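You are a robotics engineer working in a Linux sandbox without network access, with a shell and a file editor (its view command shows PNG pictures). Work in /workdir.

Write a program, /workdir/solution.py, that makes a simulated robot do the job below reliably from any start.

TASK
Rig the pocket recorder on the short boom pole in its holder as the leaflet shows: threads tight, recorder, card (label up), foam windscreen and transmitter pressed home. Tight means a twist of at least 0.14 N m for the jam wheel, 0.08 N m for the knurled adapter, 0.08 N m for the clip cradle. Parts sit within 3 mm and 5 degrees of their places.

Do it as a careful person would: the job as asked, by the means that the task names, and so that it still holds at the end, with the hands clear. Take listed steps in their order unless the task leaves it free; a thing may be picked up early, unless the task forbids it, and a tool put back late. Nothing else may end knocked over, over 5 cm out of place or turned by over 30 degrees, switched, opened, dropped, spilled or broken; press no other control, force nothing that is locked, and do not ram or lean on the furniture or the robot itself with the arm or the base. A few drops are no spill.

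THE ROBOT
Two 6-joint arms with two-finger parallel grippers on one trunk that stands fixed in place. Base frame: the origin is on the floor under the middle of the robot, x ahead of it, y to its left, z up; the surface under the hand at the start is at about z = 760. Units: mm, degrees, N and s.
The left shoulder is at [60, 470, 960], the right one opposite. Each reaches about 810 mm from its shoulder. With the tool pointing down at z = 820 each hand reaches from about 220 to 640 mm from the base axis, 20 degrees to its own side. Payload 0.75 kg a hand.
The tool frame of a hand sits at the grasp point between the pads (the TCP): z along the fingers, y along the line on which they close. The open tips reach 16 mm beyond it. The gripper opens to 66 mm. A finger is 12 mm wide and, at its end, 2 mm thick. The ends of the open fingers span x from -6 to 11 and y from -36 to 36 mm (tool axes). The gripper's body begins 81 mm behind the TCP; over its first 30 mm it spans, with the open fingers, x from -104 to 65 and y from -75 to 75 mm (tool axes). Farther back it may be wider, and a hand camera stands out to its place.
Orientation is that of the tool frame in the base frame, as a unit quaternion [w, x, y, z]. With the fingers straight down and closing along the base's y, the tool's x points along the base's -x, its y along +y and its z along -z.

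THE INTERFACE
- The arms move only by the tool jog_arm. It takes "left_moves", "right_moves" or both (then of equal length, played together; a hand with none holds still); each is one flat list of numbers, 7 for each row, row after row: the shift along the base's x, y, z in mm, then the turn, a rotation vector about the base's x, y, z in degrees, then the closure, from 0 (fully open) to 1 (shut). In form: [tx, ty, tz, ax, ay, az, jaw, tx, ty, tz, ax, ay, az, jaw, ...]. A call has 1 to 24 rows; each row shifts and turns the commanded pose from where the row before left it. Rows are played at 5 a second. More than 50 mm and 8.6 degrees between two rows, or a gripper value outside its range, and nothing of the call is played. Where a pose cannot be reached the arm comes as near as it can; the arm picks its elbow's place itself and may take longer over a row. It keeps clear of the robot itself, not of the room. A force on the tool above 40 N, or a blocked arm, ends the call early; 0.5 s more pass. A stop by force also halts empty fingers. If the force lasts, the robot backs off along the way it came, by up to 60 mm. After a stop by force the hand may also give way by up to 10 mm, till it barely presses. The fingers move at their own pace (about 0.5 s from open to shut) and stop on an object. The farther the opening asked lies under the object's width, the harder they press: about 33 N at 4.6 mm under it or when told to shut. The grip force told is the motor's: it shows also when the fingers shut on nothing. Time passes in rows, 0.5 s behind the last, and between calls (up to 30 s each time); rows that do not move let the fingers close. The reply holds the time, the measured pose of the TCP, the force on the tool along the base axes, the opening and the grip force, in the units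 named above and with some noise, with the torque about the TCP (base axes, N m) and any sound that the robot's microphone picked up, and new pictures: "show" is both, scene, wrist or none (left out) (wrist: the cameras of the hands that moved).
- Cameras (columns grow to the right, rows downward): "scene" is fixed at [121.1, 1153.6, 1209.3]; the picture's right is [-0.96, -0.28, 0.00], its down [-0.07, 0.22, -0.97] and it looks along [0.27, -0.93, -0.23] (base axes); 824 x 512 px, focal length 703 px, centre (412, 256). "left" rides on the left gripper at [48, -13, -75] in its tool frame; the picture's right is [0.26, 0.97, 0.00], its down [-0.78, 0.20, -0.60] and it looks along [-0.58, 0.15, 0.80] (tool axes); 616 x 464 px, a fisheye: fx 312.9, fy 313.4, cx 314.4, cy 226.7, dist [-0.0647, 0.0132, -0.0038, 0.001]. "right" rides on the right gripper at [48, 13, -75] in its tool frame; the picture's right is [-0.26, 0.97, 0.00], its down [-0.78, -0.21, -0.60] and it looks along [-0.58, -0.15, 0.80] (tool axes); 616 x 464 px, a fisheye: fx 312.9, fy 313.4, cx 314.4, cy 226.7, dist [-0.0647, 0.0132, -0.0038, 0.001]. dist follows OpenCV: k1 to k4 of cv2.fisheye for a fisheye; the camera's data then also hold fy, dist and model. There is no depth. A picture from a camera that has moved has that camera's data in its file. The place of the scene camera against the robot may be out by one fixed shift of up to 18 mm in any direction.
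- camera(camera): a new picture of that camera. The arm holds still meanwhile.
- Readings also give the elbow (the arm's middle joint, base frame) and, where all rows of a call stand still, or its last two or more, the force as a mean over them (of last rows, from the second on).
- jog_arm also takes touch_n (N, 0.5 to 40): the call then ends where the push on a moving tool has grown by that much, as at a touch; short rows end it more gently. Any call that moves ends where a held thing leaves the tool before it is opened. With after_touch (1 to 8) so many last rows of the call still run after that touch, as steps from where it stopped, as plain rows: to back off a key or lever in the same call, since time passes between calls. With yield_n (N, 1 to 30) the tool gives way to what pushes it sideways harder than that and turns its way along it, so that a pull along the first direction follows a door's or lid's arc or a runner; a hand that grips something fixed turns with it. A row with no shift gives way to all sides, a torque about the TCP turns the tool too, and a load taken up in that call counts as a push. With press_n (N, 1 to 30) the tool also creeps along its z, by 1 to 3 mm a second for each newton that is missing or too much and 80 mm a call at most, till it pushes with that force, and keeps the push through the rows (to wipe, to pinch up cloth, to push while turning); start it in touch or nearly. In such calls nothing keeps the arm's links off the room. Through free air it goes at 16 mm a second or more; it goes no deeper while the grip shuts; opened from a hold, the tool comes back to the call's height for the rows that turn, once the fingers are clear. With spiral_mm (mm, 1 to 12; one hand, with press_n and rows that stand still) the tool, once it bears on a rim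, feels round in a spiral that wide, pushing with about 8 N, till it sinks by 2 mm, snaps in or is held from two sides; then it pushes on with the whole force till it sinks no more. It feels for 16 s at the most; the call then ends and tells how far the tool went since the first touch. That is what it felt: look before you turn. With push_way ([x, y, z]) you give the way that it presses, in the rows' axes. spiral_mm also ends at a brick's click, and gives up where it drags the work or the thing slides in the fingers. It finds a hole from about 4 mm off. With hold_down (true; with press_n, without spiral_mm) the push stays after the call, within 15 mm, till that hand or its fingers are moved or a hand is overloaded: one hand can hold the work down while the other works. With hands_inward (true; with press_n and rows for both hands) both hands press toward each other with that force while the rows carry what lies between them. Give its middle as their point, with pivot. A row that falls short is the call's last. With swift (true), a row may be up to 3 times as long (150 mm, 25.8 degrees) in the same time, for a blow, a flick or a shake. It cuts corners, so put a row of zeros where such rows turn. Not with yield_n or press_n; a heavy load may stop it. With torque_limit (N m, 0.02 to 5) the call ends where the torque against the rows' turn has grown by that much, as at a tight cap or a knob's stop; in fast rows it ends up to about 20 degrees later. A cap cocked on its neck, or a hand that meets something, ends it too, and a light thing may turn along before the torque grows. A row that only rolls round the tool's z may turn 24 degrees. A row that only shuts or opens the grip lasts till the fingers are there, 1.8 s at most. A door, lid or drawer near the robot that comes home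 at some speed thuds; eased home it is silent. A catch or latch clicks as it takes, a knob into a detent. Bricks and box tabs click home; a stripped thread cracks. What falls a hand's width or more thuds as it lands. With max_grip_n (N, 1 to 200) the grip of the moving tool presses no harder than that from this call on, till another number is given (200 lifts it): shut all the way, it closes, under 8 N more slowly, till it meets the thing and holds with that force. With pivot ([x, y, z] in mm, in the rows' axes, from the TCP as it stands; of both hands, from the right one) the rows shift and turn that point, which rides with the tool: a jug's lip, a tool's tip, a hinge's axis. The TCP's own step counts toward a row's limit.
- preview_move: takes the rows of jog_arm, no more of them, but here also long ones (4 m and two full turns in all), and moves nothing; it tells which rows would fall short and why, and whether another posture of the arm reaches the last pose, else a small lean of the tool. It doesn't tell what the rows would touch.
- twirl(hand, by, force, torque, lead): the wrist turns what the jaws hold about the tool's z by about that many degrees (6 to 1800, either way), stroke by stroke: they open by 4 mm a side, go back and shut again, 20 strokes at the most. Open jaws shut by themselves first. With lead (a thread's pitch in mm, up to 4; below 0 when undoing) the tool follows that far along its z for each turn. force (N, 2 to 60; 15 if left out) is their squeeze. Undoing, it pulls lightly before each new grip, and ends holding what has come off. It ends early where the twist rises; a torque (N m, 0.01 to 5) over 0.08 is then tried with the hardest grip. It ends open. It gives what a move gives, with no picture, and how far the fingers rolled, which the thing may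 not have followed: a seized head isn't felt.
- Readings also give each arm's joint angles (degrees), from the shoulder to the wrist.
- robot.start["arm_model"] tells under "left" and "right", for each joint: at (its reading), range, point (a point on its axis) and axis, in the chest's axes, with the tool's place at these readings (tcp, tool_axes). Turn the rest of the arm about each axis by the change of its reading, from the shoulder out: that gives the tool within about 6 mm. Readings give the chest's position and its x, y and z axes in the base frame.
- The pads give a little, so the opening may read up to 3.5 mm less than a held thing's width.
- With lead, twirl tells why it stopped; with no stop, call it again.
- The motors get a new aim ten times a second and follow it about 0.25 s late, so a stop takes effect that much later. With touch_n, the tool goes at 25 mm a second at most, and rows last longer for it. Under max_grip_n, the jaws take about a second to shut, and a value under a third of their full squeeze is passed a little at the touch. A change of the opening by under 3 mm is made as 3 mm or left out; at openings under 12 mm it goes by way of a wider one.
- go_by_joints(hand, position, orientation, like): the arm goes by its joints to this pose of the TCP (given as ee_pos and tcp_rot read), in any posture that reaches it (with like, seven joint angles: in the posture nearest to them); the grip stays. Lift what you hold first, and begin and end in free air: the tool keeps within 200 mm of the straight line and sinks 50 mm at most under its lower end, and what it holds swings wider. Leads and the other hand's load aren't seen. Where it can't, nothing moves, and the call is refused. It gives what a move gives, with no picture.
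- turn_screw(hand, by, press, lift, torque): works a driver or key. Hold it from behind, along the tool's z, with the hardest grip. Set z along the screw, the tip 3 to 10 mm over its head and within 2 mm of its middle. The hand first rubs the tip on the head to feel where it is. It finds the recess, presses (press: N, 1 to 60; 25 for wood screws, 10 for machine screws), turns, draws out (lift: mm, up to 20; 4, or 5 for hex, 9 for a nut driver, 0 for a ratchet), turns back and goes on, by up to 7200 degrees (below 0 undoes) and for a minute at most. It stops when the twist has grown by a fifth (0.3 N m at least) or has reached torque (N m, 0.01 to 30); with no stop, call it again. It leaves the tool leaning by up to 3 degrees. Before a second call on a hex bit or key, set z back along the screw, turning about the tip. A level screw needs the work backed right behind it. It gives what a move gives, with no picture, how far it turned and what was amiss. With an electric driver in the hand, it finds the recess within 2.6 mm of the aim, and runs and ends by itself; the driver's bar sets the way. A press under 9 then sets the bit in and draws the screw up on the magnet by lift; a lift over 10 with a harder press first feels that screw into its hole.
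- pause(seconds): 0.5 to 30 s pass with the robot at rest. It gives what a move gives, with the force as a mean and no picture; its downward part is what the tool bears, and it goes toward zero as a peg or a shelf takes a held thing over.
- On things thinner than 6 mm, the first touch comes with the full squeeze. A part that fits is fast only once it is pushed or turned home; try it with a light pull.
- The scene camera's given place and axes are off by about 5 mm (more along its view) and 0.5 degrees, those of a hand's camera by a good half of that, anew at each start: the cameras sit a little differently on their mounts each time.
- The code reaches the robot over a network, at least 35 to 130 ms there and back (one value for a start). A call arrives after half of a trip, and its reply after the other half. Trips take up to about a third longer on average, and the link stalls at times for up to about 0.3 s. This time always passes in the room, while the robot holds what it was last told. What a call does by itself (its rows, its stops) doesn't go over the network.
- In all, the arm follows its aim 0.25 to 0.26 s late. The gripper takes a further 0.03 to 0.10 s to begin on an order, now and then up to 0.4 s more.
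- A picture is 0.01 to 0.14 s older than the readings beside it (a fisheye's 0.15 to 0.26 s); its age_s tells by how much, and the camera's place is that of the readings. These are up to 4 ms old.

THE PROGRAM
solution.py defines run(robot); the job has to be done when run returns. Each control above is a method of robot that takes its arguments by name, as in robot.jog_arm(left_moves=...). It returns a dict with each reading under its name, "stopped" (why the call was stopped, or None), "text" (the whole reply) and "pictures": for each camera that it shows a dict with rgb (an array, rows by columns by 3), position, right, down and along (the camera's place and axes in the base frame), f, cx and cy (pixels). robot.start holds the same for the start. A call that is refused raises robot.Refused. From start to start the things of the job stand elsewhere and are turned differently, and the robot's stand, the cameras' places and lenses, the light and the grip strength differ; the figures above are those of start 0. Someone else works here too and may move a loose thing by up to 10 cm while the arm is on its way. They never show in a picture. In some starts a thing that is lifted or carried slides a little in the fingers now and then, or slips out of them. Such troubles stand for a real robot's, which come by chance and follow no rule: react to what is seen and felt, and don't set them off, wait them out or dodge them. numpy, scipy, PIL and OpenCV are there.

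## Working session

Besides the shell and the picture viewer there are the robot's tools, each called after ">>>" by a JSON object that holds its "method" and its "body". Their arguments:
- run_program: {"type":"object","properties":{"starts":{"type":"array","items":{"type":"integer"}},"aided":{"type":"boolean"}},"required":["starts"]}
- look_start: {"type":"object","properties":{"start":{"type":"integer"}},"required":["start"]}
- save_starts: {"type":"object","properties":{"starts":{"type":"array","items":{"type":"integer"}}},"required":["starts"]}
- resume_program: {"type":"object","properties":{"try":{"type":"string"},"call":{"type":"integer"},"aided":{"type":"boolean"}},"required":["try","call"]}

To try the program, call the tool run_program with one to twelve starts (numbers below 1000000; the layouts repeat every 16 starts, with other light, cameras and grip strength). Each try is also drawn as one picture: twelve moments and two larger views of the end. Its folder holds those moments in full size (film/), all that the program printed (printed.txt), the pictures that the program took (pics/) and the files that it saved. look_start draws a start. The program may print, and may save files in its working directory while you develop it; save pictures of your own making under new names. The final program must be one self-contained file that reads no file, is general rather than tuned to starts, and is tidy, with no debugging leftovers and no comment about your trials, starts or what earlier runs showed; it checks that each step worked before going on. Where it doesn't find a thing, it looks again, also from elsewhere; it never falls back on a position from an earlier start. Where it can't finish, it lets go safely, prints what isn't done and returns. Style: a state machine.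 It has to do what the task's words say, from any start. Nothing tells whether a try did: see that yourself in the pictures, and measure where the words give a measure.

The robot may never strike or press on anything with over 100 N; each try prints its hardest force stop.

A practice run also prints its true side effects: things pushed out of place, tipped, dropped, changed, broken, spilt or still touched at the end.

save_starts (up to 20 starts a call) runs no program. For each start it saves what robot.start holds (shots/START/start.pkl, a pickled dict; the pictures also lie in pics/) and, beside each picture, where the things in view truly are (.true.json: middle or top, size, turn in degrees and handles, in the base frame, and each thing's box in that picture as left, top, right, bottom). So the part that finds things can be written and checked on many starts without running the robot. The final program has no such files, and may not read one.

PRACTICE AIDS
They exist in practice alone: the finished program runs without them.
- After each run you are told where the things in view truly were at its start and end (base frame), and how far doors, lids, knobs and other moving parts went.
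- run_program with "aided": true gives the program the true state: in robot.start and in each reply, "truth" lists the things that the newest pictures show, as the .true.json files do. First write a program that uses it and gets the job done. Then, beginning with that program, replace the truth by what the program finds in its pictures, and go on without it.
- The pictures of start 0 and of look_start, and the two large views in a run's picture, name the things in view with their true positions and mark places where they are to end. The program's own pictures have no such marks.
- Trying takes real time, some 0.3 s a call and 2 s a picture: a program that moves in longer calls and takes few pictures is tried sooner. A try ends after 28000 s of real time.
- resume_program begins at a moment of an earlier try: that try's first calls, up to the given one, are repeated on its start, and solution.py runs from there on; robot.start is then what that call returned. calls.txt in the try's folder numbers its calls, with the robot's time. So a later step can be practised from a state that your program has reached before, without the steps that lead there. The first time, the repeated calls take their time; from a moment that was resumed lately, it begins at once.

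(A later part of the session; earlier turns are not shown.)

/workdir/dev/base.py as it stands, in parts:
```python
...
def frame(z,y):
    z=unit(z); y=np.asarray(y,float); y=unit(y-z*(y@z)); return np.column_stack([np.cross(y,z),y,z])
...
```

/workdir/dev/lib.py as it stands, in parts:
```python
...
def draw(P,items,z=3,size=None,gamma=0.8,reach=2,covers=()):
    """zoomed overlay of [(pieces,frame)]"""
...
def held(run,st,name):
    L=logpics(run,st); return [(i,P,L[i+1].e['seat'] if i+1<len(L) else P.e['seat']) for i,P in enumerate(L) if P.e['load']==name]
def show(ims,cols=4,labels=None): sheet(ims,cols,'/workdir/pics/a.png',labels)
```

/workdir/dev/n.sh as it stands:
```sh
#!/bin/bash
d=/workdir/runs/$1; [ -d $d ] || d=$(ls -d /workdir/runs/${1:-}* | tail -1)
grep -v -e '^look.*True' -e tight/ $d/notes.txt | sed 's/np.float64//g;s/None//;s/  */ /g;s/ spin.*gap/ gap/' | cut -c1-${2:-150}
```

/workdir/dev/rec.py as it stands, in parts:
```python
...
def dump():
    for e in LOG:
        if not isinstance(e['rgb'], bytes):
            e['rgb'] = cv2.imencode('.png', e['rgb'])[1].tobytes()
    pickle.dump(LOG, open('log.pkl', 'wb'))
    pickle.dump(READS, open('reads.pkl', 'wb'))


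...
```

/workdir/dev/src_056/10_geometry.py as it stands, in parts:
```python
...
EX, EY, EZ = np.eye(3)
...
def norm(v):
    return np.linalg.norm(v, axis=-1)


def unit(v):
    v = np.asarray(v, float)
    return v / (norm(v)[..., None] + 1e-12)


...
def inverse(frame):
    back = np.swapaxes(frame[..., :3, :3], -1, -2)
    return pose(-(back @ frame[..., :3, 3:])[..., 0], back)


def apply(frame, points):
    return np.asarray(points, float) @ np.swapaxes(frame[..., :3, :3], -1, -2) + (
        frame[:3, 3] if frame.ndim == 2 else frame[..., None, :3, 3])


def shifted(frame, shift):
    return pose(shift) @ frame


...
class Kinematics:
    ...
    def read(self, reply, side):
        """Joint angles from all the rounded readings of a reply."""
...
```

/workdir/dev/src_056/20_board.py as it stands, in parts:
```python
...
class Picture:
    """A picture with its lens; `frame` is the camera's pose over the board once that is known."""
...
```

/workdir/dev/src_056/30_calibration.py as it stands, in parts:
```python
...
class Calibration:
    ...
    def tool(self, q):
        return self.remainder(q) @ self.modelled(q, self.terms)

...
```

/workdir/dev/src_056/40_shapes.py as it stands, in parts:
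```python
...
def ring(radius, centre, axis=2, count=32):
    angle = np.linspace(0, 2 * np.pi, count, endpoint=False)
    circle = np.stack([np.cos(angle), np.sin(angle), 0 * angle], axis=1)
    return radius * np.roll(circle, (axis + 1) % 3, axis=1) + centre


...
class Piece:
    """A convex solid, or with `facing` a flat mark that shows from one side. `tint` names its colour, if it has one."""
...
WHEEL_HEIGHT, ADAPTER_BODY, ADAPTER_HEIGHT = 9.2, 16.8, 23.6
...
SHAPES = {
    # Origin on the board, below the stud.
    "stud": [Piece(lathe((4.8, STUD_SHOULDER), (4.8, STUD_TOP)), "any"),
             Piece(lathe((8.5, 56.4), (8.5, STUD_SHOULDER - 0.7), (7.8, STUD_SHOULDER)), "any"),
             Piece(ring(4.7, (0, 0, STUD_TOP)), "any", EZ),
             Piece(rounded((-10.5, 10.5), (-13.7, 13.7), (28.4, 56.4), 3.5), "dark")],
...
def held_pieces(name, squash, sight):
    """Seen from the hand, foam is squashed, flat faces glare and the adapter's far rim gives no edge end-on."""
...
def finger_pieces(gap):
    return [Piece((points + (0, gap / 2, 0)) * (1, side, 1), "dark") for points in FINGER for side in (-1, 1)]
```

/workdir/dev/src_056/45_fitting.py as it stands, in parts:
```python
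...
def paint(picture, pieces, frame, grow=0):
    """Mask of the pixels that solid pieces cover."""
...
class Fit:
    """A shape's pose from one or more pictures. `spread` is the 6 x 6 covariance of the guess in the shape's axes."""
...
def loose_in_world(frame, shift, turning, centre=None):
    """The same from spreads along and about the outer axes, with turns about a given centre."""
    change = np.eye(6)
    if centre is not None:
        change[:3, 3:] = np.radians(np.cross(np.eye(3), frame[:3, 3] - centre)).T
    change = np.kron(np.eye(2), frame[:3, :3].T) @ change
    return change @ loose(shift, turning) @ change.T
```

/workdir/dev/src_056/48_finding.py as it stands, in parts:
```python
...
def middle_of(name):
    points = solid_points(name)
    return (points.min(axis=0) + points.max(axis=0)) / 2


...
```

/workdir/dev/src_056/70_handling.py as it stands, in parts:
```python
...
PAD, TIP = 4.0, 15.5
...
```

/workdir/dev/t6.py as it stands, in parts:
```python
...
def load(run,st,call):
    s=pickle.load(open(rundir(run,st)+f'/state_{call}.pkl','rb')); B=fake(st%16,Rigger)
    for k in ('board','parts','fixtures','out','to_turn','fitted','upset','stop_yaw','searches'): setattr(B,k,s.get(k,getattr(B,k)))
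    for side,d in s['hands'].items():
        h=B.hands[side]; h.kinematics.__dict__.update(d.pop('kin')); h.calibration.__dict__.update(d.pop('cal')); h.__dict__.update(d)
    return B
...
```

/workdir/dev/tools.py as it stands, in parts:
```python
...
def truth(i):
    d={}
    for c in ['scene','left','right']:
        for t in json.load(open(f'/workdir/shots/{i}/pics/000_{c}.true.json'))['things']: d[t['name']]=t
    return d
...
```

```bash
cd /workdir/src; sed -n 56,171p 45_fitting.py; sed -n 90,145p 40_shapes.py
```

```text
class Edges:
    """The visible outline of a shape in one picture, and the edges that the picture shows near it."""

    def __init__(self, picture, pieces, frame, reach, covers=()):
        eye = apply(inverse(frame), picture.frame[:3, 3])
        points, ways, owners = [np.zeros((0, 3))], [np.zeros((0, 3))], [np.zeros(0, int)]
        for index, piece in enumerate(pieces):
            outline = piece.outline(eye)
            if len(outline) < 3 or piece.tint is None:
                continue
            spots, along = dense(outline, eye, 2.5 / picture.focal[0])
            free = np.ones(len(spots), bool)
            for other in pieces:
                if other is not piece and other.facing is None:
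                    free &= ~other.covers(eye, spots, -0.3)
            points.append(spots[free])
            ways.append(along[free])
            owners.append(np.full(free.sum(), index))
        points, ways, owners = np.vstack(points), np.vstack(ways), np.concatenate(owners)
        self.whole = len(points)
        self.picture, self.count = picture, 0
        if not self.whole:
            return
        world = apply(frame, points)
        pixels = picture.pixels(world)
        free = picture.shows(pixels) & (world[:, 2] > -0.5)
        for others, place in covers:
            back = inverse(place)
            for other in others:
                if other.facing is None:
                    free &= ~other.covers(apply(back, picture.frame[:3, 3]), apply(back, world), 0.5)
        self.points, self.owners, self.pixels = points[free], owners[free], pixels[free]
        self.count = int(free.sum())
        if not self.count:
            return
        tangent = unit(picture.pixels(apply(frame, self.points + 0.1 * ways[free])) - self.pixels)
        self.normals = np.stack([tangent[:, 1], -tangent[:, 0]], axis=1)
        self.search(pieces, tangent, reach)

    def search(self, pieces, tangent, reach):
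        steps = np.arange(-reach - 2.0, reach + 2.01, 0.5)
        line = self.pixels[:, None] + steps[:, None] * self.normals[:, None]
        colour = sum(self.picture.sample(self.picture.soft, line + k * tangent[:, None]) for k in (-1, 0, 1)) / 3
        share = np.ones(colour.shape[:2])
        plain = np.zeros(self.count, bool)
        for index in np.unique(self.owners):
            mine = self.owners == index
            share[mine] = tint_share(colour[mine], pieces[index].tint)
            plain[mine] = pieces[index].tint == "any"
        level = np.sqrt(colour)
        change = norm(level[:, 5:-3] - level[:, 3:-5])
        inside, outside = share[:, :-8], share[:, 8:]
        fitting = np.where(plain[:, None], 1.0, inside * (1.0 - 0.75 * outside))
        peak = np.zeros(change.shape, bool)
        peak[:, 1:-1] = (change[:, 1:-1] >= change[:, :-2]) & (change[:, 1:-1] > change[:, 2:])
        strength = peak * np.minimum(np.sqrt(change / 1.2), 1.3) * step_up(change, 0.1, 0.3) * fitting
        strength *= self.picture.sample(self.picture.hidden, line[:, 4:-4], cv2.INTER_NEAREST) == 0
        best = np.clip((strength * np.exp(-(steps[4:-4] / reach) ** 2)).argmax(axis=1), 1, change.shape[1] - 2)
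        rows = np.arange(self.count)
        before, here, after = (change[rows, best + k] for k in (-1, 0, 1))
        self.offset = steps[4:-4][best] + 0.25 * np.clip((before - after) / (before - 2 * here + after - 1e-6), -1, 1)
        self.strength = np.minimum(strength[rows, best], 1.0)

    def slopes(self, frame):
        """Pixels that each point moves outward for a shift (mm) or turn (degrees) in the shape's own axes."""
        moves = np.concatenate([np.broadcast_to(np.eye(3), (self.count, 3, 3)),
                                np.radians(np.cross(np.eye(3), self.points[:, None]))], axis=1)
        pixels = self.picture.pixels(apply(frame, self.points[:, None] + 0.05 * moves))
        return ((pixels - self.pixels[:, None]) * self.normals[:, None]).sum(axis=2) / 0.05


class Fit:
    """A shape's pose from one or more pictures. `spread` is the 6 x 6 covariance of the guess in the shape's axes."""

    def __init__(self, pictures, pieces, guess, spread, reaches=(10, 7, 5, 3, 2, 2), covers=()):
        self.frame, self.spread, self.quality, self.seen, self.count = guess, spread, 0.0, 0.0, 0
        prior = np.linalg.inv(spread)
        for reach in reaches:
            views = [Edges(picture, pieces, self.frame, reach, covers) for picture in pictures]
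            views = [view for view in views if view.count >= 8]
            if not views:
                self.quality = self.seen = 0.0
                return
            slope = np.vstack([view.slopes(self.frame) for view in views])
            offset = np.concatenate([view.offset for view in views])
            strength = np.concatenate([view.strength for view in views])
            away, step = step_to(guess, self.frame), np.zeros(6)
            for scale in (0.8 * reach, 0.5 * reach, 0.35 * reach, 0.35 * reach):
                weight = strength / (1 + ((offset - slope @ step) / scale) ** 2) ** 2 / (0.35 * reach + 0.3) ** 2
                information = (slope * weight[:, None]).T @ slope + prior
                step = np.linalg.solve(information, (slope * weight[:, None]).T @ offset - prior @ away)
            self.frame, self.spread = nudged(self.frame, step), np.linalg.inv(information)
            self.quality = float(np.mean(np.minimum(2 * strength, 1.0) * np.exp(-(offset - slope @ step) ** 2)))
            self.seen = max(view.count / view.whole for view in views)
            self.count = len(offset)

    @property
    def support(self):
        """For choosing between fits that show different amounts of their outline."""
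        return (self.quality - 0.35) * self.count


def loose(shift, turning):
    """Covariance from spreads along and about a shape's axes."""
    return np.diag(np.r_[np.broadcast_to(shift, 3), np.broadcast_to(turning, 3)].astype(float) ** 2)


def loose_in_world(frame, shift, turning, centre=None):
    """The same from spreads along and about the outer axes, with turns about a given centre."""
    change = np.eye(6)
    if centre is not None:
        change[:3, 3:] = np.radians(np.cross(np.eye(3), frame[:3, 3] - centre)).T
    change = np.kron(np.eye(2), frame[:3, :3].T) @ change
    return change @ loose(shift, turning) @ change.T
               Piece(np.vstack([ring(12, (0, y, 42.5), axis=1) for y in (-13, 225)]), "dark"),
               Piece(lathe((8.5, 8), (8.5, STUD_TOP)), "any")],
    # Origin in the middle of the lower face.
    "wheel": [Piece(lathe((22.9, 0), (23.95, 1), (23.95, WHEEL_HEIGHT - 1), (22.9, WHEEL_HEIGHT)), "red"),
              Piece(ring(4.9, (0, 0, WHEEL_HEIGHT)), "any", EZ), Piece(ring(4.9, (0, 0, 0)), "any", -EZ)],
    # Origin in the mouth of the bore, z toward the screw.
    "adapter": [Piece(lathe((8.5, 0), (9.1, 0.6), (9.1, ADAPTER_BODY - 0.6), (8.5, ADAPTER_BODY)), "brass"),
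                Piece(lathe((3.0, ADAPTER_BODY), (3.0, ADAPTER_HEIGHT)), "steel"),
                Piece(ring(4.8, (0, 0, 0)), "dark", -EZ), Piece(ring(8.9, (0, 0, ADAPTER_BODY)), "brass", EZ)],
    # Origin in the mouth of the threaded boss, y toward the nose.
    "cradle": [Piece(mirrored(slab([(29.2, -49.6), (29.2, -16), (16.5, 42), (15.2, 44.3), (12.3, 45.5)],
                                   CRADLE_FLOOR - 3.5, CRADLE_FLOOR)), "dark"),
               Piece(corners((27.2, 29.2), (-49.6, -16), (CRADLE_FLOOR - 3.5, 38.5)), "dark"),
               Piece(corners((-27.2, -29.2), (-49.6, -16), (CRADLE_FLOOR - 3.5, 38.5)), "dark"),
               Piece(corners((-29.2, 29.2), (-49.6, -47.4), (CRADLE_FLOOR - 3.5, CRADLE_FLOOR + 4)), "dark"),
               Piece(lathe((10, 0), (10, CRADLE_FLOOR - 3)), "dark")],
    # Origin in the middle of the underside, y toward the microphones.
    "recorder": [Piece(rounded((-26, 26), (-55.1, 55.1), (0, 30.2), 3.9), "pale"),
                 Piece(corners((-19.5, 19.5), (55, 59.5), (4, 26)), "dark"),
                 Piece(corners((-19, 19), (59.5, 80), (5, 25)), None),
                 Piece(corners((-20.9, 20.9), (13.6, 41.3), (30.4,)), "dark", EZ),
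                 Piece(corners((-18.3, 18.3), (16.2, 38.8), (30.5,)), "bright", EZ),
                 Piece(ring(6.5, (0, -3.75, 30.5)), "red", EZ),
                 Piece(SLOT + corners((0.1,), (-13.5, 13.5), (-2.3, 2.3)), "dark", EX),
                 Piece(ring(2.2, JACK - 0.1 * EY, axis=1), "dark", -EY)]
    + [Piece(ring(4.1, (x, -21.85, 30.5)), "dark", EZ) for x in (-14.05, 0, 14.05)],
    # Origin in the middle of the leading edge, which goes in along -z; the label faces +y.
    "card": [Piece([(x, y, z) for x, z in ((-12, 0), (8, 0), (12, 4), (12, 32), (-12, 32)) for y in (-1.05, 1.05)],
                   "yellow")],
    # Origin in the middle of the mouth, which goes on along -z.
    "foam": [Piece(rounded((-29.1, 29.1), (-21.2, 21.2), (0, 48), 11.9), "pale"),
             Piece(MOUTH * corners((-1, 1), (-1, 1), (0,)), "dark", -EZ)],
    # Origin at the tip of the plug, which goes in along -z.
    "transmitter": [Piece(rounded((-10, 10), (-8.1, 8.1), (13.8, 53.9), 2.3), "blue"),
                    Piece(lathe((0.8, 0), (1.6, 1.5), (1.6, 13.8)), "steel")],
}
WIDTHS = {"wheel": 47.0, "adapter": 18.0, "cradle": 58.4, "recorder": 52.0, "card": 2.1, "foam": 58.0,
          "transmitter": 20.0}
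FINGER = [np.array([(-0.8, 0, 14.8), (8.8, 0, 14.8), (-0.8, 1.8, 14.8), (8.8, 1.8, 14.8), (-27.2, 7.5, -57.6),
                    (21, 5, -37), (19.2, 25, -37), (-27.2, 26, -57.6)]),
          np.vstack([ring(8.3, (19.6, y, -49.8), axis=1, count=12) for y in (5.7, 26.5)]),
          corners((-27, 24), (6, 30), (-56, -81))]


def held_pieces(name, squash, sight):
    """Seen from the hand, foam is squashed, flat faces glare and the adapter's far rim gives no edge end-on."""
    if name in ("card", "transmitter"):
        return [Piece(SHAPES[name][0].points, "glaring " + SHAPES[name][0].tint)] + SHAPES[name][1:]
    if name == "foam":
        return moved(SHAPES[name], np.diag(np.r_[1.0 - squash, 1.0]))
    if name == "adapter" and abs(sight[2]) > 0.75:
        return [Piece(SHAPES[name][0].points, None)] + SHAPES[name][1:]
    return SHAPES[name]


def finger_pieces(gap):
```

```bash
cd /workdir/dev; cat lib.py | head -70; python - <<'E'
import glob,re,numpy as np
for name in ('wheel','adapter','cradle','recorder','card','foam','transmitter'):
    first,worst=[],[]
    for r in sorted(glob.glob('/workdir/runs/05[2-6]_start*')):
        try: L=open(r+'/notes.txt').read().split('\n')
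        except: continue
        E=[]
        for l in L:
            if l.startswith('take '+name): E=[]
            m=re.match(r'inspect %s \[(.*?)\].*TRUTH \[(.*?)\]'%name,l)
            if m: E.append([float(x) for x in m[2].split()])
        if E:
            E=np.array(E); n=np.linalg.norm(E,axis=1); first.append(n[0]); worst.append((round(n.max(),1),r.split('/')[-1]))
    w=np.array([x[0] for x in worst])
    print(name,len(w),'first med %.1f p90 %.1f'%tuple(np.percentile(first,[50,90])),'worst med %.1f p90 %.1f'%tuple(np.percentile(w,[50,90])),sorted(worst)[-5:])
E
```

```text
import glob,pickle,json,os,sys,time
for _f in sorted(glob.glob('/workdir/src/*.py')): exec(compile(open(_f).read(),_f,'exec'))
from tools import sheet,save,zoom,truth,start
np.set_printoptions(linewidth=200,suppress=True,precision=2)
def told(d): return pose(d['position'],Rotation.from_matrix(np.column_stack([d['right'],d['down'],d['along']])).as_matrix())
def oldlog(run): return pickle.load(open(glob.glob(f'/workdir/runs/{run}*/log.pkl')[0],'rb'))
def pics(name='loc004'):
    out=[]
    for e in pickle.load(open(f'/workdir/dev/{name}.pkl','rb')):
        P=Picture(e['data']); P.frame=e['frame']; P.e=e; out.append(P)
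    return out
def plane(P,frame,u0,u1,v0,v1,res,gamma=1.0,tick=10):
    """picture resampled on the xy plane of frame"""
    us=np.arange(u0,u1,res); vs=np.arange(v1,v0,-res); U,V=np.meshgrid(us,vs)
    px=P.pixels(apply(frame,np.stack([U,V,0*U],-1).reshape(-1,3))).reshape(U.shape+(2,)).astype(np.float32)
    im=cv2.remap(P.rgb,px[...,0],px[...,1],cv2.INTER_CUBIC); im=(255*(im/255.)**gamma).astype(np.uint8)
    for u in range(int(math.ceil(u0/tick))*tick,int(u1),tick):
        x=int((u-u0)/res); cv2.line(im,(x,0),(x,8),(255,255,0),1); cv2.putText(im,str(u),(x-10,20),0,0.38,(255,255,0),1,cv2.LINE_AA)
        for v in range(int(math.ceil(v0/tick))*tick,int(v1),tick): im[max(0,int((v1-v)/res)-1):int((v1-v)/res)+1,max(0,x-1):x+1]=(255,0,255)
    for v in range(int(math.ceil(v0/tick))*tick,int(v1),tick):
        y=int((v1-v)/res); cv2.line(im,(0,y),(8,y),(255,255,0),1); cv2.putText(im,str(v),(10,y+4),0,0.38,(255,255,0),1,cv2.LINE_AA)
    return im
def draw(P,items,z=3,size=None,gamma=0.8,reach=2,covers=()):
    """zoomed overlay of [(pieces,frame)]"""
    Es=[Edges(P,p,f,reach,covers) for p,f in items]; Es=[e for e in Es if e.count]
    px=np.vstack([e.pixels for e in Es]) if Es else np.array([[0,0],[616,464]]); c=(px.min(0)+px.max(0))/2
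    size=size or 400; z=min(6,size/(np.ptp(px,axis=0).max()+24)); o=c-size/2/z
    M=np.array([[1/z,0,o[0]],[0,1/z,o[1]]]); im=cv2.warpAffine(P.rgb,M,(size,size),flags=cv2.INTER_CUBIC|cv2.WARP_INVERSE_MAP)
    im=(255*(im/255.)**gamma).astype(np.uint8)
    for e in Es:
        for p,s,of in zip(e.pixels,e.strength,e.offset):
            u=((p-o)*z*4).round().astype(int); cv2.circle(im,tuple(map(int,u)),4,(0,255,255) if s>.25 and abs(of)<1 else (255,0,255),-1,cv2.LINE_AA,2)
    return im
def balance(P):
    g=is_green(P.soft); P.soft=P.soft*(np.array([140,180,148])/np.median(P.soft[g],axis=0)).astype(np.float32)
def rundir(run,st=None): return sorted(glob.glob(f'/workdir/runs/{run:03d}_start{st if st is not None else "*"}'))[0]
_LOG={}
def logpics(run,st=None,lo=0,hi=1e9):
    out=[]
    if (run,st) not in _LOG: _LOG.clear(); _LOG[run,st]=pickle.load(open(rundir(run,st)+'/log.pkl','rb'))
    for e in _LOG[run,st]:
        if not lo<=e['call']<=hi: continue
        P=Picture(dict(rgb=cv2.imdecode(np.frombuffer(e['rgb'],np.uint8),1),**e['lens'])); P.e=e
        P.frame,P.tool,P.located=e['frame'],e['tool'],e['located']; P.soft=P.soft*e['gain']
        P.fingers=P.hidden=paint(P,finger_pieces(e['gap']),P.tool,3); out.append(P)
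    return out
NAMES={'wheel':'jam wheel','adapter':'knurled adapter','cradle':'clip cradle','recorder':'pocket recorder','card':'recorder card','foam':'foam windscreen','transmitter':'plug-in transmitter'}
def true_places(st):
    T=truth(st%16); b=np.array(T['work board']['centre'],float); b[2]=771
    return {k:(np.array(T[v]['centre'])-b,T[v]['yaw'],T[v]['tilt']) for k,v in NAMES.items()}
def note(*a): print(*a)
def off_truth(*a): return ''
class FakeRobot:
    def __init__(s,st): s.start=start(st)
def true_frames(st):
    T=true_places(st); out={}
    out['holder']=flat(75.3,.2,0,0); out['stud']=flat(75.3,.2,0,0)
    def put(n,up,yaw_dir,axis):
        F=resting(n,up,T[n][0][:2],0.0); d=F[:3,axis]; out[n]=squared_up(n,resting(n,up,T[n][0][:2],yaw_dir-math.degrees(math.atan2(d[1],d[0]))))
    put('wheel',EZ,0,0); put('adapter',EY,T['adapter'][1]-90,2); put('cradle',TAIL_DOWN if T['cradle'][2]>10 else EZ,T['cradle'][1]+90,1)
    put('recorder',EZ,T['recorder'][1]+90,1); put('card',EZ,180,1); put('foam',EY,0,2); put('transmitter',EY,180,2)
    return out
def fake(st,cls=None):
    B=(cls or Handler)(FakeRobot(st)); T=truth(st); b=np.array(T['work board']['centre'],float); b[2]=771; B.board=b
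    for h in B.hands.values(): h.calibration.terms[:3]=b
    B.parts=true_frames(st); B.fixtures=boxes_at(np.eye(4),[((-112,-100),(266,298),(0,16)),((-83,-67),(-300,-260),(0,14))])
    return B
def held(run,st,name):
    L=logpics(run,st); return [(i,P,L[i+1].e['seat'] if i+1<len(L) else P.e['seat']) for i,P in enumerate(L) if P.e['load']==name]
def show(ims,cols=4,labels=None): sheet(ims,cols,'/workdir/pics/a.png',labels)
wheel 54 first med 0.8 p90 1.7 worst med 1.4 p90 1.9 [(np.float64(2.0), '052_start55'), (np.float64(2.1), '052_start50'), (np.float64(2.1), '053_start50'), (np.float64(2.2), '054_start71'), (np.float64(2.9), '056_start87')]
adapter 54 first med 1.6 p90 2.5 worst med 2.0 p90 3.2 [(np.float64(3.4), '055_start72'), (np.float64(3.5), '055_start83'), (np.float64(3.9), '053_start67'), (np.float64(4.0), '054_start72'), (np.float64(4.5), '056_start88')]
cradle 54 first med 1.3 p90 2.3 worst med 2.0 p90 2.9 [(np.float64(3.1), '055_start78'), (np.float64(3.2), '056_start94'), (np.float64(3.4), '054_start68'), (np.float64(3.6), '054_start72'), (np.float64(3.6), '055_start83')]
recorder 54 first med 12.5 p90 13.3 worst med 13.3 p90 13.9 [(np.float64(13.9), '056_start87'), (np.float64(14.0), '054_start68'), (np.float64(14.1), '053_start62'), (np.float64(14.2), '055_start80'), (np.float64(14.4), '052_start55')]
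card 50 first med 1.4 p90 2.2 worst med 1.6 p90 2.4 [(np.float64(2.6), '053_start63'), (np.float64(2.7), '056_start96'), (np.float64(3.2), '054_start68'), (np.float64(3.4), '054_start71'), (np.float64(4.1), '055_start72')]
foam 53 first med 1.7 p90 2.3 worst med 1.8 p90 2.5 [(np.float64(2.5), '053_start65'), (np.float64(2.5), '056_start87'), (np.float64(2.7), '056_start98'), (np.float64(2.9), '052_start52'), (np.float64(2.9), '053_start63')]
transmitter 53 first med 1.2 p90 1.8 worst med 2.2 p90 3.1 [(np.float64(3.3), '056_start96'), (np.float64(3.5), '052_start48'), (np.float64(4.0), '053_start63'), (np.float64(4.5), '054_start73'), (np.float64(4.5), '054_start75')]
```

```bash
cd /workdir/dev; cat > t20.py <<'E'
from lib import *
H=held(56,88,'adapter')
ims=[];lab=[]
for i,P,seat in H:
    c=P.e['call']
    if c in range(280,335):
        sight=unit(apply(inverse(seat),apply(inverse(P.tool),P.frame[:3,3]))-middle_of('adapter'))
        pieces=held_pieces('adapter',0*EX,sight)
        ims.append(draw(P,[(pieces,P.tool@seat)],size=330)); lab.append('%d s%.2f'%(c,sight[2]))
        print(c,seat[:3,3])
show(ims[:8],4,lab[:8])
E
python t20.py
```

```text
299 [ 4.91  0.18 18.6 ]
303 [ 3.77  0.42 20.78]
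310 [ 3.75  0.56 20.72]
313 [ 3.68  0.39 20.4 ]
319 [ 5.61  0.33 16.86]
323 [ 6.01  0.28 16.61]
332 [ 6.05  0.26 16.31]
```

View /workdir/pics/a.png

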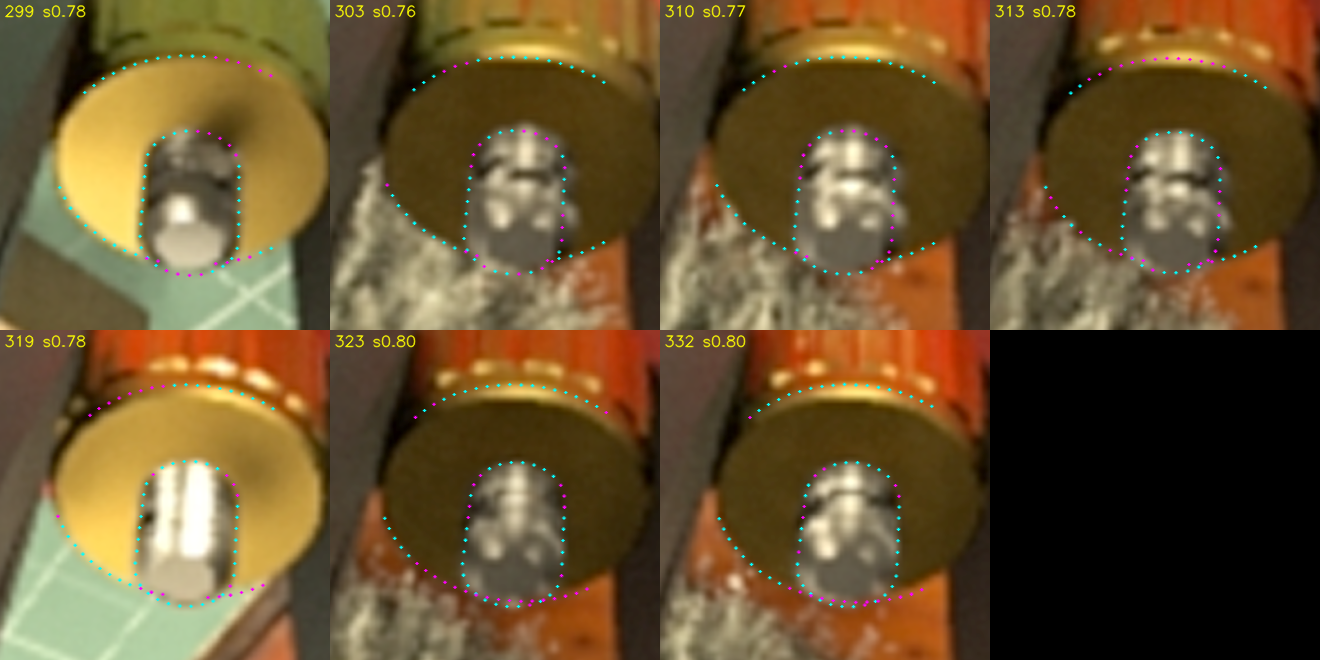

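```bash
cd /workdir/dev; grep -n "TRUE_BOARD" -A6 rec.py | tail -12; df -h /workdir | tail -1; cat > t21.py <<'E'
from lib import *
out=[]
for d in sorted(glob.glob('/workdir/runs/05[2-6]_start*')):
    if not os.path.exists(d+'/log.pkl'): continue
    L=pickle.load(open(d+'/log.pkl','rb')); st=int(d.split('start')[1])
    b=np.array(truth(st%16)['work board']['centre'],float); b[2]=771
    n=0
    for i,e in enumerate(L):
        if e['load']=='adapter' and e['truth']:
            t=[t for t in e['truth'] if t['name']=='knurled adapter']
            if t and n<9:
                n+=1; e=dict(e); e['true']=np.array(t[0]['centre'])-b; e['truth']=None; e['run']=d.split('/')[-1]; e['after']=L[i+1]['seat']; out.append(e)
pickle.dump(out,open('adapters.pkl','wb')); print(len(out))
E
python t21.py
```

```text
59-        if not isinstance(e['rgb'], bytes):
--
143:            return np.array(t['centre']) - TRUE_BOARD(robot), t['yaw'], t['tilt']
144-
145-
146:def TRUE_BOARD(robot, keep=[]):
147-    if not keep:
148-        for t in robot.start.get('truth', []) + robot.robot.camera(camera='scene')['truth']:
149-            if t['name'] == 'work board':
150-                keep.append(np.array([t['centre'][0], t['centre'][1], 771.0]))
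151-    return keep[0]
152-
/dev/vda        252G   15G   67G  18% /
394
```

```bash
cd /workdir/dev; cat > t22.py <<'E'
from lib import *
E=pickle.load(open('adapters.pkl','rb')); Ps=[]
for e in E:
    P=Picture(dict(rgb=cv2.imdecode(np.frombuffer(e['rgb'],np.uint8),1),**e['lens'])); P.e=e
    P.frame,P.tool=e['frame'],e['tool']; P.soft=P.soft*e['gain']; P.hidden=paint(P,finger_pieces(e['gap']),P.tool,3); P.rgb=P.rgb if len(Ps)<0 else P.rgb; Ps.append(P)
B=ADAPTER_BODY; body,screw,bore,top=SHAPES['adapter']; pad=np.array([PAD,0,10.])
nobody=Piece(body.points,None)
def R(r,z,t='brass'): return Piece(ring(r,(0,0,z)),t,EZ)
V={'now':lambda s:[nobody if s else body,screw,bore,top],
   'r8.5':lambda s:[nobody if s else body,screw,bore,R(8.5,B)],
   'r8.5any':lambda s:[nobody if s else body,screw,bore,R(8.5,B,'any')],
   'two':lambda s:[nobody if s else body,screw,bore,R(8.5,B,'any'),R(9.15,B-0.6,'any')],
   'twob':lambda s:[nobody if s else body,screw,bore,R(8.5,B),R(9.15,B-0.6)],
   'body':lambda s:[body,screw,bore,R(8.5,B,'any')]}
def f(P,pieces,seat,shift,angle,reaches): return Fit([P],pieces,P.tool@seat,loose_in_world(seat,(shift,.5,shift),(angle/3.5,angle,angle/3.5),pad),reaches)
for k in sys.argv[1:] or V:
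    res=[]
    for P in Ps:
        e=P.e; fr=P.tool@e['after']; mid=apply(fr,middle_of('adapter')); ray=unit(mid-P.frame[:3,3])
        fr=shifted(fr,ray*((e['true']-mid)@ray)); seat=inverse(P.tool)@fr
        s=(fr[:3,:3].T@-ray)[2]; pieces=V[k](abs(s)>.75)
        fit=f(P,pieces,seat,1,2.2,(5,3,2,2))
        for _ in range(2): fit=f(P,pieces,inverse(P.tool)@fit.frame,1,2.2,(5,3,2,2))
        w=max((f(P,pieces,shifted(seat,d),3,6,(14,9,6,4,3,2,2)) for d in 4*np.array([0*EX,EX,-EX,EZ,-EZ])),key=lambda x:x.quality)
        b=w if w.quality>fit.quality+.07 else fit
        res.append((s,(apply(fit.frame,middle_of('adapter'))-e['true'])@ray,(apply(b.frame,middle_of('adapter'))-e['true'])@ray,b.quality))
    res=np.array(res)
    for nm,m in (('end',res[:,0]>.75),('mid',(res[:,0]<=.75)&(res[:,0]>.4)),('side',res[:,0]<=.4)):
        r=res[m]; print(k,nm,len(r),'tight %.1f+-%.1f'%(r[:,1].mean(),r[:,1].std()),'best %.1f+-%.1f'%(r[:,2].mean(),r[:,2].std()),'>3: %d'%(abs(r[:,2])>3).sum(),'q %.2f'%r[:,3].mean(),flush=True)
E
python t22.py
```

```text
now end 224 tight -0.0+-0.8 best -0.1+-1.2 >3: 9 q 0.67
now mid 82 tight -0.0+-0.6 best -0.0+-0.6 >3: 0 q 0.56
now side 88 tight -0.3+-1.0 best -0.3+-1.1 >3: 3 q 0.68
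r8.5 end 224 tight -1.8+-1.0 best -2.2+-1.4 >3: 46 q 0.68
r8.5 mid 82 tight -0.5+-0.6 best -0.5+-0.6 >3: 0 q 0.58
r8.5 side 88 tight -0.3+-1.0 best -0.3+-1.1 >3: 3 q 0.68
r8.5any end 224 tight -1.8+-1.1 best -2.0+-1.4 >3: 45 q 0.74
r8.5any mid 82 tight -0.5+-0.6 best -0.5+-0.6 >3: 0 q 0.62
r8.5any side 88 tight -0.3+-1.0 best -0.3+-1.1 >3: 3 q 0.68
two end 224 tight -0.6+-1.3 best -0.8+-1.4 >3: 11 q 0.62
two mid 82 tight -0.2+-0.7 best -0.3+-0.7 >3: 0 q 0.62
two side 88 tight -0.3+-1.0 best -0.3+-1.1 >3: 3 q 0.68
twob end 224 tight -0.6+-1.2 best -0.8+-1.3 >3: 9 q 0.54
twob mid 82 tight -0.4+-0.6 best -0.4+-0.6 >3: 0 q 0.55
twob side 88 tight -0.3+-1.0 best -0.3+-1.1 >3: 3 q 0.67
body end 224 tight -1.4+-1.0 best -1.4+-1.3 >3: 12 q 0.58
body mid 82 tight -0.5+-0.6 best -0.5+-0.6 >3: 0 q 0.62
body side 88 tight -0.3+-1.0 best -0.3+-1.1 >3: 2 q 0.68
```

```bash
cd /workdir/dev; cat > t23.py <<'E'
exec(open('t22.py').read().split('for k in sys')[0])
rng=np.random.default_rng(0); out={}
for slide in (0,3,6):
    res=[]
    for P in Ps:
        e=P.e; fr=P.tool@e['after']; mid=apply(fr,middle_of('adapter')); ray=unit(mid-P.frame[:3,3])
        fr=shifted(fr,ray*((e['true']-mid)@ray)); good=apply(fr,middle_of('adapter')); s=(fr[:3,:3].T@-ray)[2]
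        if s<=.75: continue
        seat=inverse(P.tool)@shifted(fr,slide*EZ); pieces=V['now'](True)
        fit=f(P,pieces,seat,1,2.2,(5,3,2,2))
        ws=[f(P,pieces,shifted(seat,d),3,6,(14,9,6,4,3,2,2)) for d in 4*np.array([0*EX,EX,-EX,EZ,-EZ])]
        res.append([(x.quality,norm(apply(x.frame,middle_of('adapter'))-good),(x.frame[:3,3]-(P.tool@seat)[:3,3])@ray) for x in [fit]+ws])
    out[slide]=np.array(res)
pickle.dump(out,open('t23.pkl','wb'))
for slide,res in out.items():
    for margin,pen in ((.07,0),(.12,0),(.17,0),(.22,0),(.07,.015),(.07,.03),(.04,.03),(.04,.045)):
        m=res[:,:,0]-pen*abs(res[:,:,2]); m[:,0]+=margin; err=res[np.arange(len(res)),m.argmax(axis=1),1]
        print(slide,margin,pen,'mean %.2f'%err.mean(),'>2: %d >3: %d >4: %d'%tuple((err>t).sum() for t in (2,3,4)),len(err))
E
python t23.py
```

```text
0 0.07 0 mean 0.65 >2: 23 >3: 16 >4: 4 224
0 0.12 0 mean 0.49 >2: 9 >3: 6 >4: 4 224
0 0.17 0 mean 0.46 >2: 6 >3: 6 >4: 4 224
0 0.22 0 mean 0.41 >2: 3 >3: 3 >4: 2 224
0 0.07 0.015 mean 0.49 >2: 9 >3: 7 >4: 4 224
0 0.07 0.03 mean 0.44 >2: 6 >3: 4 >4: 2 224
0 0.04 0.03 mean 0.47 >2: 9 >3: 5 >4: 3 224
0 0.04 0.045 mean 0.40 >2: 4 >3: 2 >4: 0 224
3 0.07 0 mean 1.62 >2: 65 >3: 29 >4: 9 224
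3 0.12 0 mean 1.71 >2: 67 >3: 30 >4: 9 224
3 0.17 0 mean 1.76 >2: 71 >3: 30 >4: 8 224
3 0.22 0 mean 1.74 >2: 74 >3: 28 >4: 6 224
3 0.07 0.015 mean 1.60 >2: 65 >3: 24 >4: 7 224
3 0.07 0.03 mean 1.65 >2: 69 >3: 19 >4: 5 224
3 0.04 0.03 mean 1.59 >2: 70 >3: 20 >4: 5 224
3 0.04 0.045 mean 1.58 >2: 68 >3: 16 >4: 2 224
6 0.07 0 mean 1.57 >2: 65 >3: 39 >4: 22 224
6 0.12 0 mean 1.57 >2: 65 >3: 39 >4: 22 224
6 0.17 0 mean 1.59 >2: 65 >3: 40 >4: 23 224
6 0.22 0 mean 1.66 >2: 68 >3: 44 >4: 26 224
6 0.07 0.015 mean 1.80 >2: 80 >3: 50 >4: 29 224
6 0.07 0.03 mean 1.98 >2: 89 >3: 62 >4: 34 224
6 0.04 0.03 mean 1.98 >2: 89 >3: 62 >4: 34 224
6 0.04 0.045 mean 2.09 >2: 96 >3: 68 >4: 38 224
```

```bash
cd /workdir/dev; python - <<'E'
import glob,re,collections
C=collections.defaultdict(list)
for r in sorted(glob.glob('/workdir/runs/05[2-6]_start*')):
    try: L=open(r+'/notes.txt').read().split('\n')
    except: continue
    st=None; s=''
    for l in L:
        if l.startswith('CHECKPOINT'):
            if s: C[st].append((s,r.split('/')[-1]))
            st=l.split()[4] if ' start ' in l else None; s=''
        if l.startswith('over'): s+='o'
        if l.startswith('turned'): s=s[:-1]+'T'
for k,v in C.items():
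    print(k,collections.Counter(x[0] for x in v),[x for x in v if x[0].count('o')>2])
E
for s in 95:start.the.cradle 96:start.the.wheel 98:set.on.the.foam; do echo "== $s"; ./n.sh 056_start${s%%:*} 200 | awk "/CHECKPOINT.*${s##*:}/{p=1} p{print} /^over|^near/{if(p)exit}" | head -40; done
```

```text
wheel Counter({'T': 41, 'oT': 10, 'ooT': 3}) []
adapter Counter({'T': 50, 'oT': 4, 'ooooooooo': 2, 'oooTooooo': 1, 'Toooooooo': 1}) [('oooTooooo', '053_start61'), ('ooooooooo', '053_start61'), ('ooooooooo', '054_start72'), ('Toooooooo', '056_start88')]
cradle Counter({'T': 35, 'oT': 7, 'TT': 4, 'oTT': 2, 'TToT': 1, 'TTT': 1, 'oooT': 1, 'TTTT': 1, 'ooTT': 1, 'TTTTTT': 1}) [('oooT', '054_start68')]
== 95:start.the.cradle
CHECKPOINT 387 start the cradle t=0
stud [75.5 0.1 -0. ] 0.5
find cradle 239 (array([-69.6, 266.3, -0.7]), array([-0., -0., 1.]), 0.53, 'TRUTH [-0.7 1.4 -0.4] tilt 1/0')
plan cradle right grip [ 0. 0. -1.] [-0. 1. 0.] 58.4 direct 
refit cradle [ 0.8 -1. -0.5 -0.9 -1.9 -0.1] 0.61 0.92 TRUTH [-1.3 1.5 -0.9] tilt 1/0
take cradle [ 2.4 0.9 4.5 0.5 -0.3 0. ] [ 2.4 6.4 -0.2]
TROUBLE 410 start the cradle the fingers did not get round the cradle 
 TRUE clip cradle [292.0, 65.0, 790.0] -109.0 0
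CHECKPOINT 415 start the cradle t=0
stud [75.3 0.2 0.1] 0.52
find cradle 239 (array([-69.8, 266.3, 0.1]), array([ 0., -0., 1.]), 0.48, 'TRUTH [-0.5 1.9 0.3] tilt 0/0')
plan cradle right grip [ 0. 0.1 -1. ] [-0. 1. 0.1] 58.4 direct 
refit cradle [ 0.4 -0.3 -0.8 -0. -1.5 0.5] 0.7 0.92 TRUTH [-0.9 2.1 -0.4] tilt 1/0
take cradle [-1.5 -0.1 0.2 0.5 0.4 -0.1] [-3.3 -7.2 -1.6]
inspect cradle [-0.2 -1. -0.3 -1. -0.2 -0. ] 0.58 0.71 57.6 TRUTH [-1.6 1.7 0.1] tilt 2/2
inspect cradle [ 0.3 0.6 -3.1 -3.2 0.3 -0.1] 0.75 0.72 57.6 TRUTH [ 0.1 -1. -0. ] tilt 3/4
over c 451 part [ 75. 0.1 121.7] tilt 0.1 yaw 179.9 F [-3.1 -2.2 -0.5] gap 57.6
== 96:start.the.wheel
CHECKPOINT 40 start the wheel t=0
stud [75.4 0.3 0. ] 0.72
find wheel 243 (array([-26.1, -71.1, 0.2]), array([ 0., -0., 1.]), 0.94, 'TRUTH [-0.1 -0.1 -0.2] tilt 0/0')
plan wheel right grip [-0.2 0.4 -0.9] [ 0.5 -0.8 -0.4] 47.0 direct 
refit wheel [ 0.1 -0.2 0.3 0.5 0.1 0.7] 0.94 1.0 TRUTH [-0.3 0.1 0.1] tilt 0/0
take wheel [-0.3 0.2 1. 0.1 -0. -0. ] [0.4 1.2 2.2]
TROUBLE 58 start the wheel the fingers missed the wheel 
 TRUE jam wheel [442.0, -268.0, 776.0] -14.0 0
CHECKPOINT 63 start the wheel t=0
stud [75.5 0.2 0. ] 0.69
find wheel 245 
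find wheel 245 
find wheel 7036 (array([ -20.8, -168.6, 0.3]), array([ 0., -0., 1.]), 0.94, 'TRUTH [ 0.2 -0.6 -0.1] tilt 0/0')
find wheel 239 (array([ -20.8, -168.6, 0.2]), array([-0., -0., 1.]), 0.92, 'TRUTH [ 0.2 -0.6 -0.2] tilt 0/0')
plan wheel right grip [ 0. 0.4 -0.9] [-0. -0.9 -0.4] 47.0 direct 
refit wheel [-0.1 -0.3 0.3 0.3 -0.1 0.6] 0.93 1.0 TRUTH [ 0.4 -0.4 0.1] tilt 0/0
take wheel [ 0.4 0.2 0.4 0.4 0.2 -0.3] [-0.6 -1.3 -0.2]
inspect wheel [-0.1 -0.4 0.1 0.3 0.1 -0. ] 0.91 0.83 46.2 TRUTH [-0.2 -0. 0.7] tilt 0/0
inspect wheel [-0.1 -0.1 0.1 0. 0.1 -0. ] 0.8 0.83 46.2 TRUTH [-0.3 0.2 1.5] tilt 0/0
over c 119 part [ 76.5 -1. 105. ] tilt 0.4 yaw -30.0 F [-5.5 -3.7 0.3] gap 46.2
== 98:set.on.the.foam
CHECKPOINT 1133 set on the foam t=0
find foam 242 (array([ 50.6, -301.4, 21.1]), array([-0., 1., -0.]), 0.67, 'TRUTH [-0.4 -1.4 0. ] tilt 90/90')
squarely 0.76
front 0.0739336
squarely 0.69
front 0.0016088486
squarely 0.41
front 0.012490749
squarely 0.25
TROUBLE 1152 set on the foam the front of the foam was not seen 
 TRUE foam windscreen [409.0, -241.0, 792.0] -82.0 90
CHECKPOINT 1157 set on the foam t=0
find foam 244 
find foam 244 
find foam 7499 (array([ -28.8, -245.9, 21.3]), array([-0., 1., -0.]), 0.58, 'TRUTH [-1. -1.6 0.1] tilt 90/90')
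find foam 240 (array([ -28.6, -246. , 21.2]), array([-0., -1., -0.]), 0.58, 'TRUTH [-0.8 -1.8 0. ] tilt 90/90')
squarely 0.74
front 1.6245999
plan foam right grip [ 0. 0.8 -0.6] [-0. -0.6 -0.8] 58.0 relay (array([ -10.4, -200.3, 0. ]), array([0., 0., 1.]))
refit foam [-0.2 0.2 0. -1. 0.2 -0. ] 0.6 1.0 TRUTH [-0.8 -1.6 -0.6] tilt 91/90
take foam [-1.1 -1. 0.3 0. -0.1 -0.2] [ 8.1 3.3 -2.7]
inspect foam [-0. -0. -1.6 2.1 -0.1 0.3] 0.81 0.73 38.4 TRUTH [-1.2 -0.7 -0.2] tilt 89/90
inspect foam [ 0.2 5. -3.9 8.1 0.2 0.3] 0.5 0.77 38.4 TRUTH [-0.1 -2. -0.7] tilt 7/1
find foam 243 (array([ -10.5, -195.6, -2.6]), array([0., 0., 1.]), 0.55, 'TRUTH [-0.5 -0.7 -1.6] tilt 0/0')
squarely 1.0
front 0.011219978
squarely 0.84
front -0.010958672
plan foam right grip [ 0. -0.8 -0.6] [-0. 0.6 -0.8] 58.0 direct 
refit foam [ 0.1 -0.3 1. -0. -0.7 -0.8] 0.61 0.88 TRUTH [-0.5 -1. -0.5] tilt 0/0
take foam [-0.3 -0.6 -0.2 0.1 0.2 0. ] [-1. -2.1 -0.5]
inspect foam [-0.6 0.6 -0.6 2.5 0.6 0.5] 0.53 0.74 38.4 TRUTH [-0.2 -2.5 -0.9] tilt 2/0
inspect foam [ 0.7 0.1 -2.6 -1.3 -0.6 0.9] 0.72 0.76 38.4 TRUTH [ 0.2 0.3 -0.4] tilt 88/85
sight [-0.5 -0.1 -0.1 -0. -0. 0. ] 0.49 0.05
inspect foam [ 0.1 0.7 -0. 0.3 -0. -0.4] 0.67 0.8 56.4 TRUTH [-0.3 0.4 0.4] tilt 90/87
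sight [-0.3 -0.3 0.1 0. -0. 0. ] 0.5 0.15
inspect foam [ 0. -0.1 0. -0.5 0. -0.3] 0.75 0.8 57.0 TRUTH [0.3 0.9 1. ] tilt 89/87
sight [-0.5 -0.2 -0. 0. -0. -0. ] 0.51 0.17
near 1248 [-0. -0.2 29.1 -1.1 -0. 0. ] F [-2.6 -1.7 -1.4] 57.0
```

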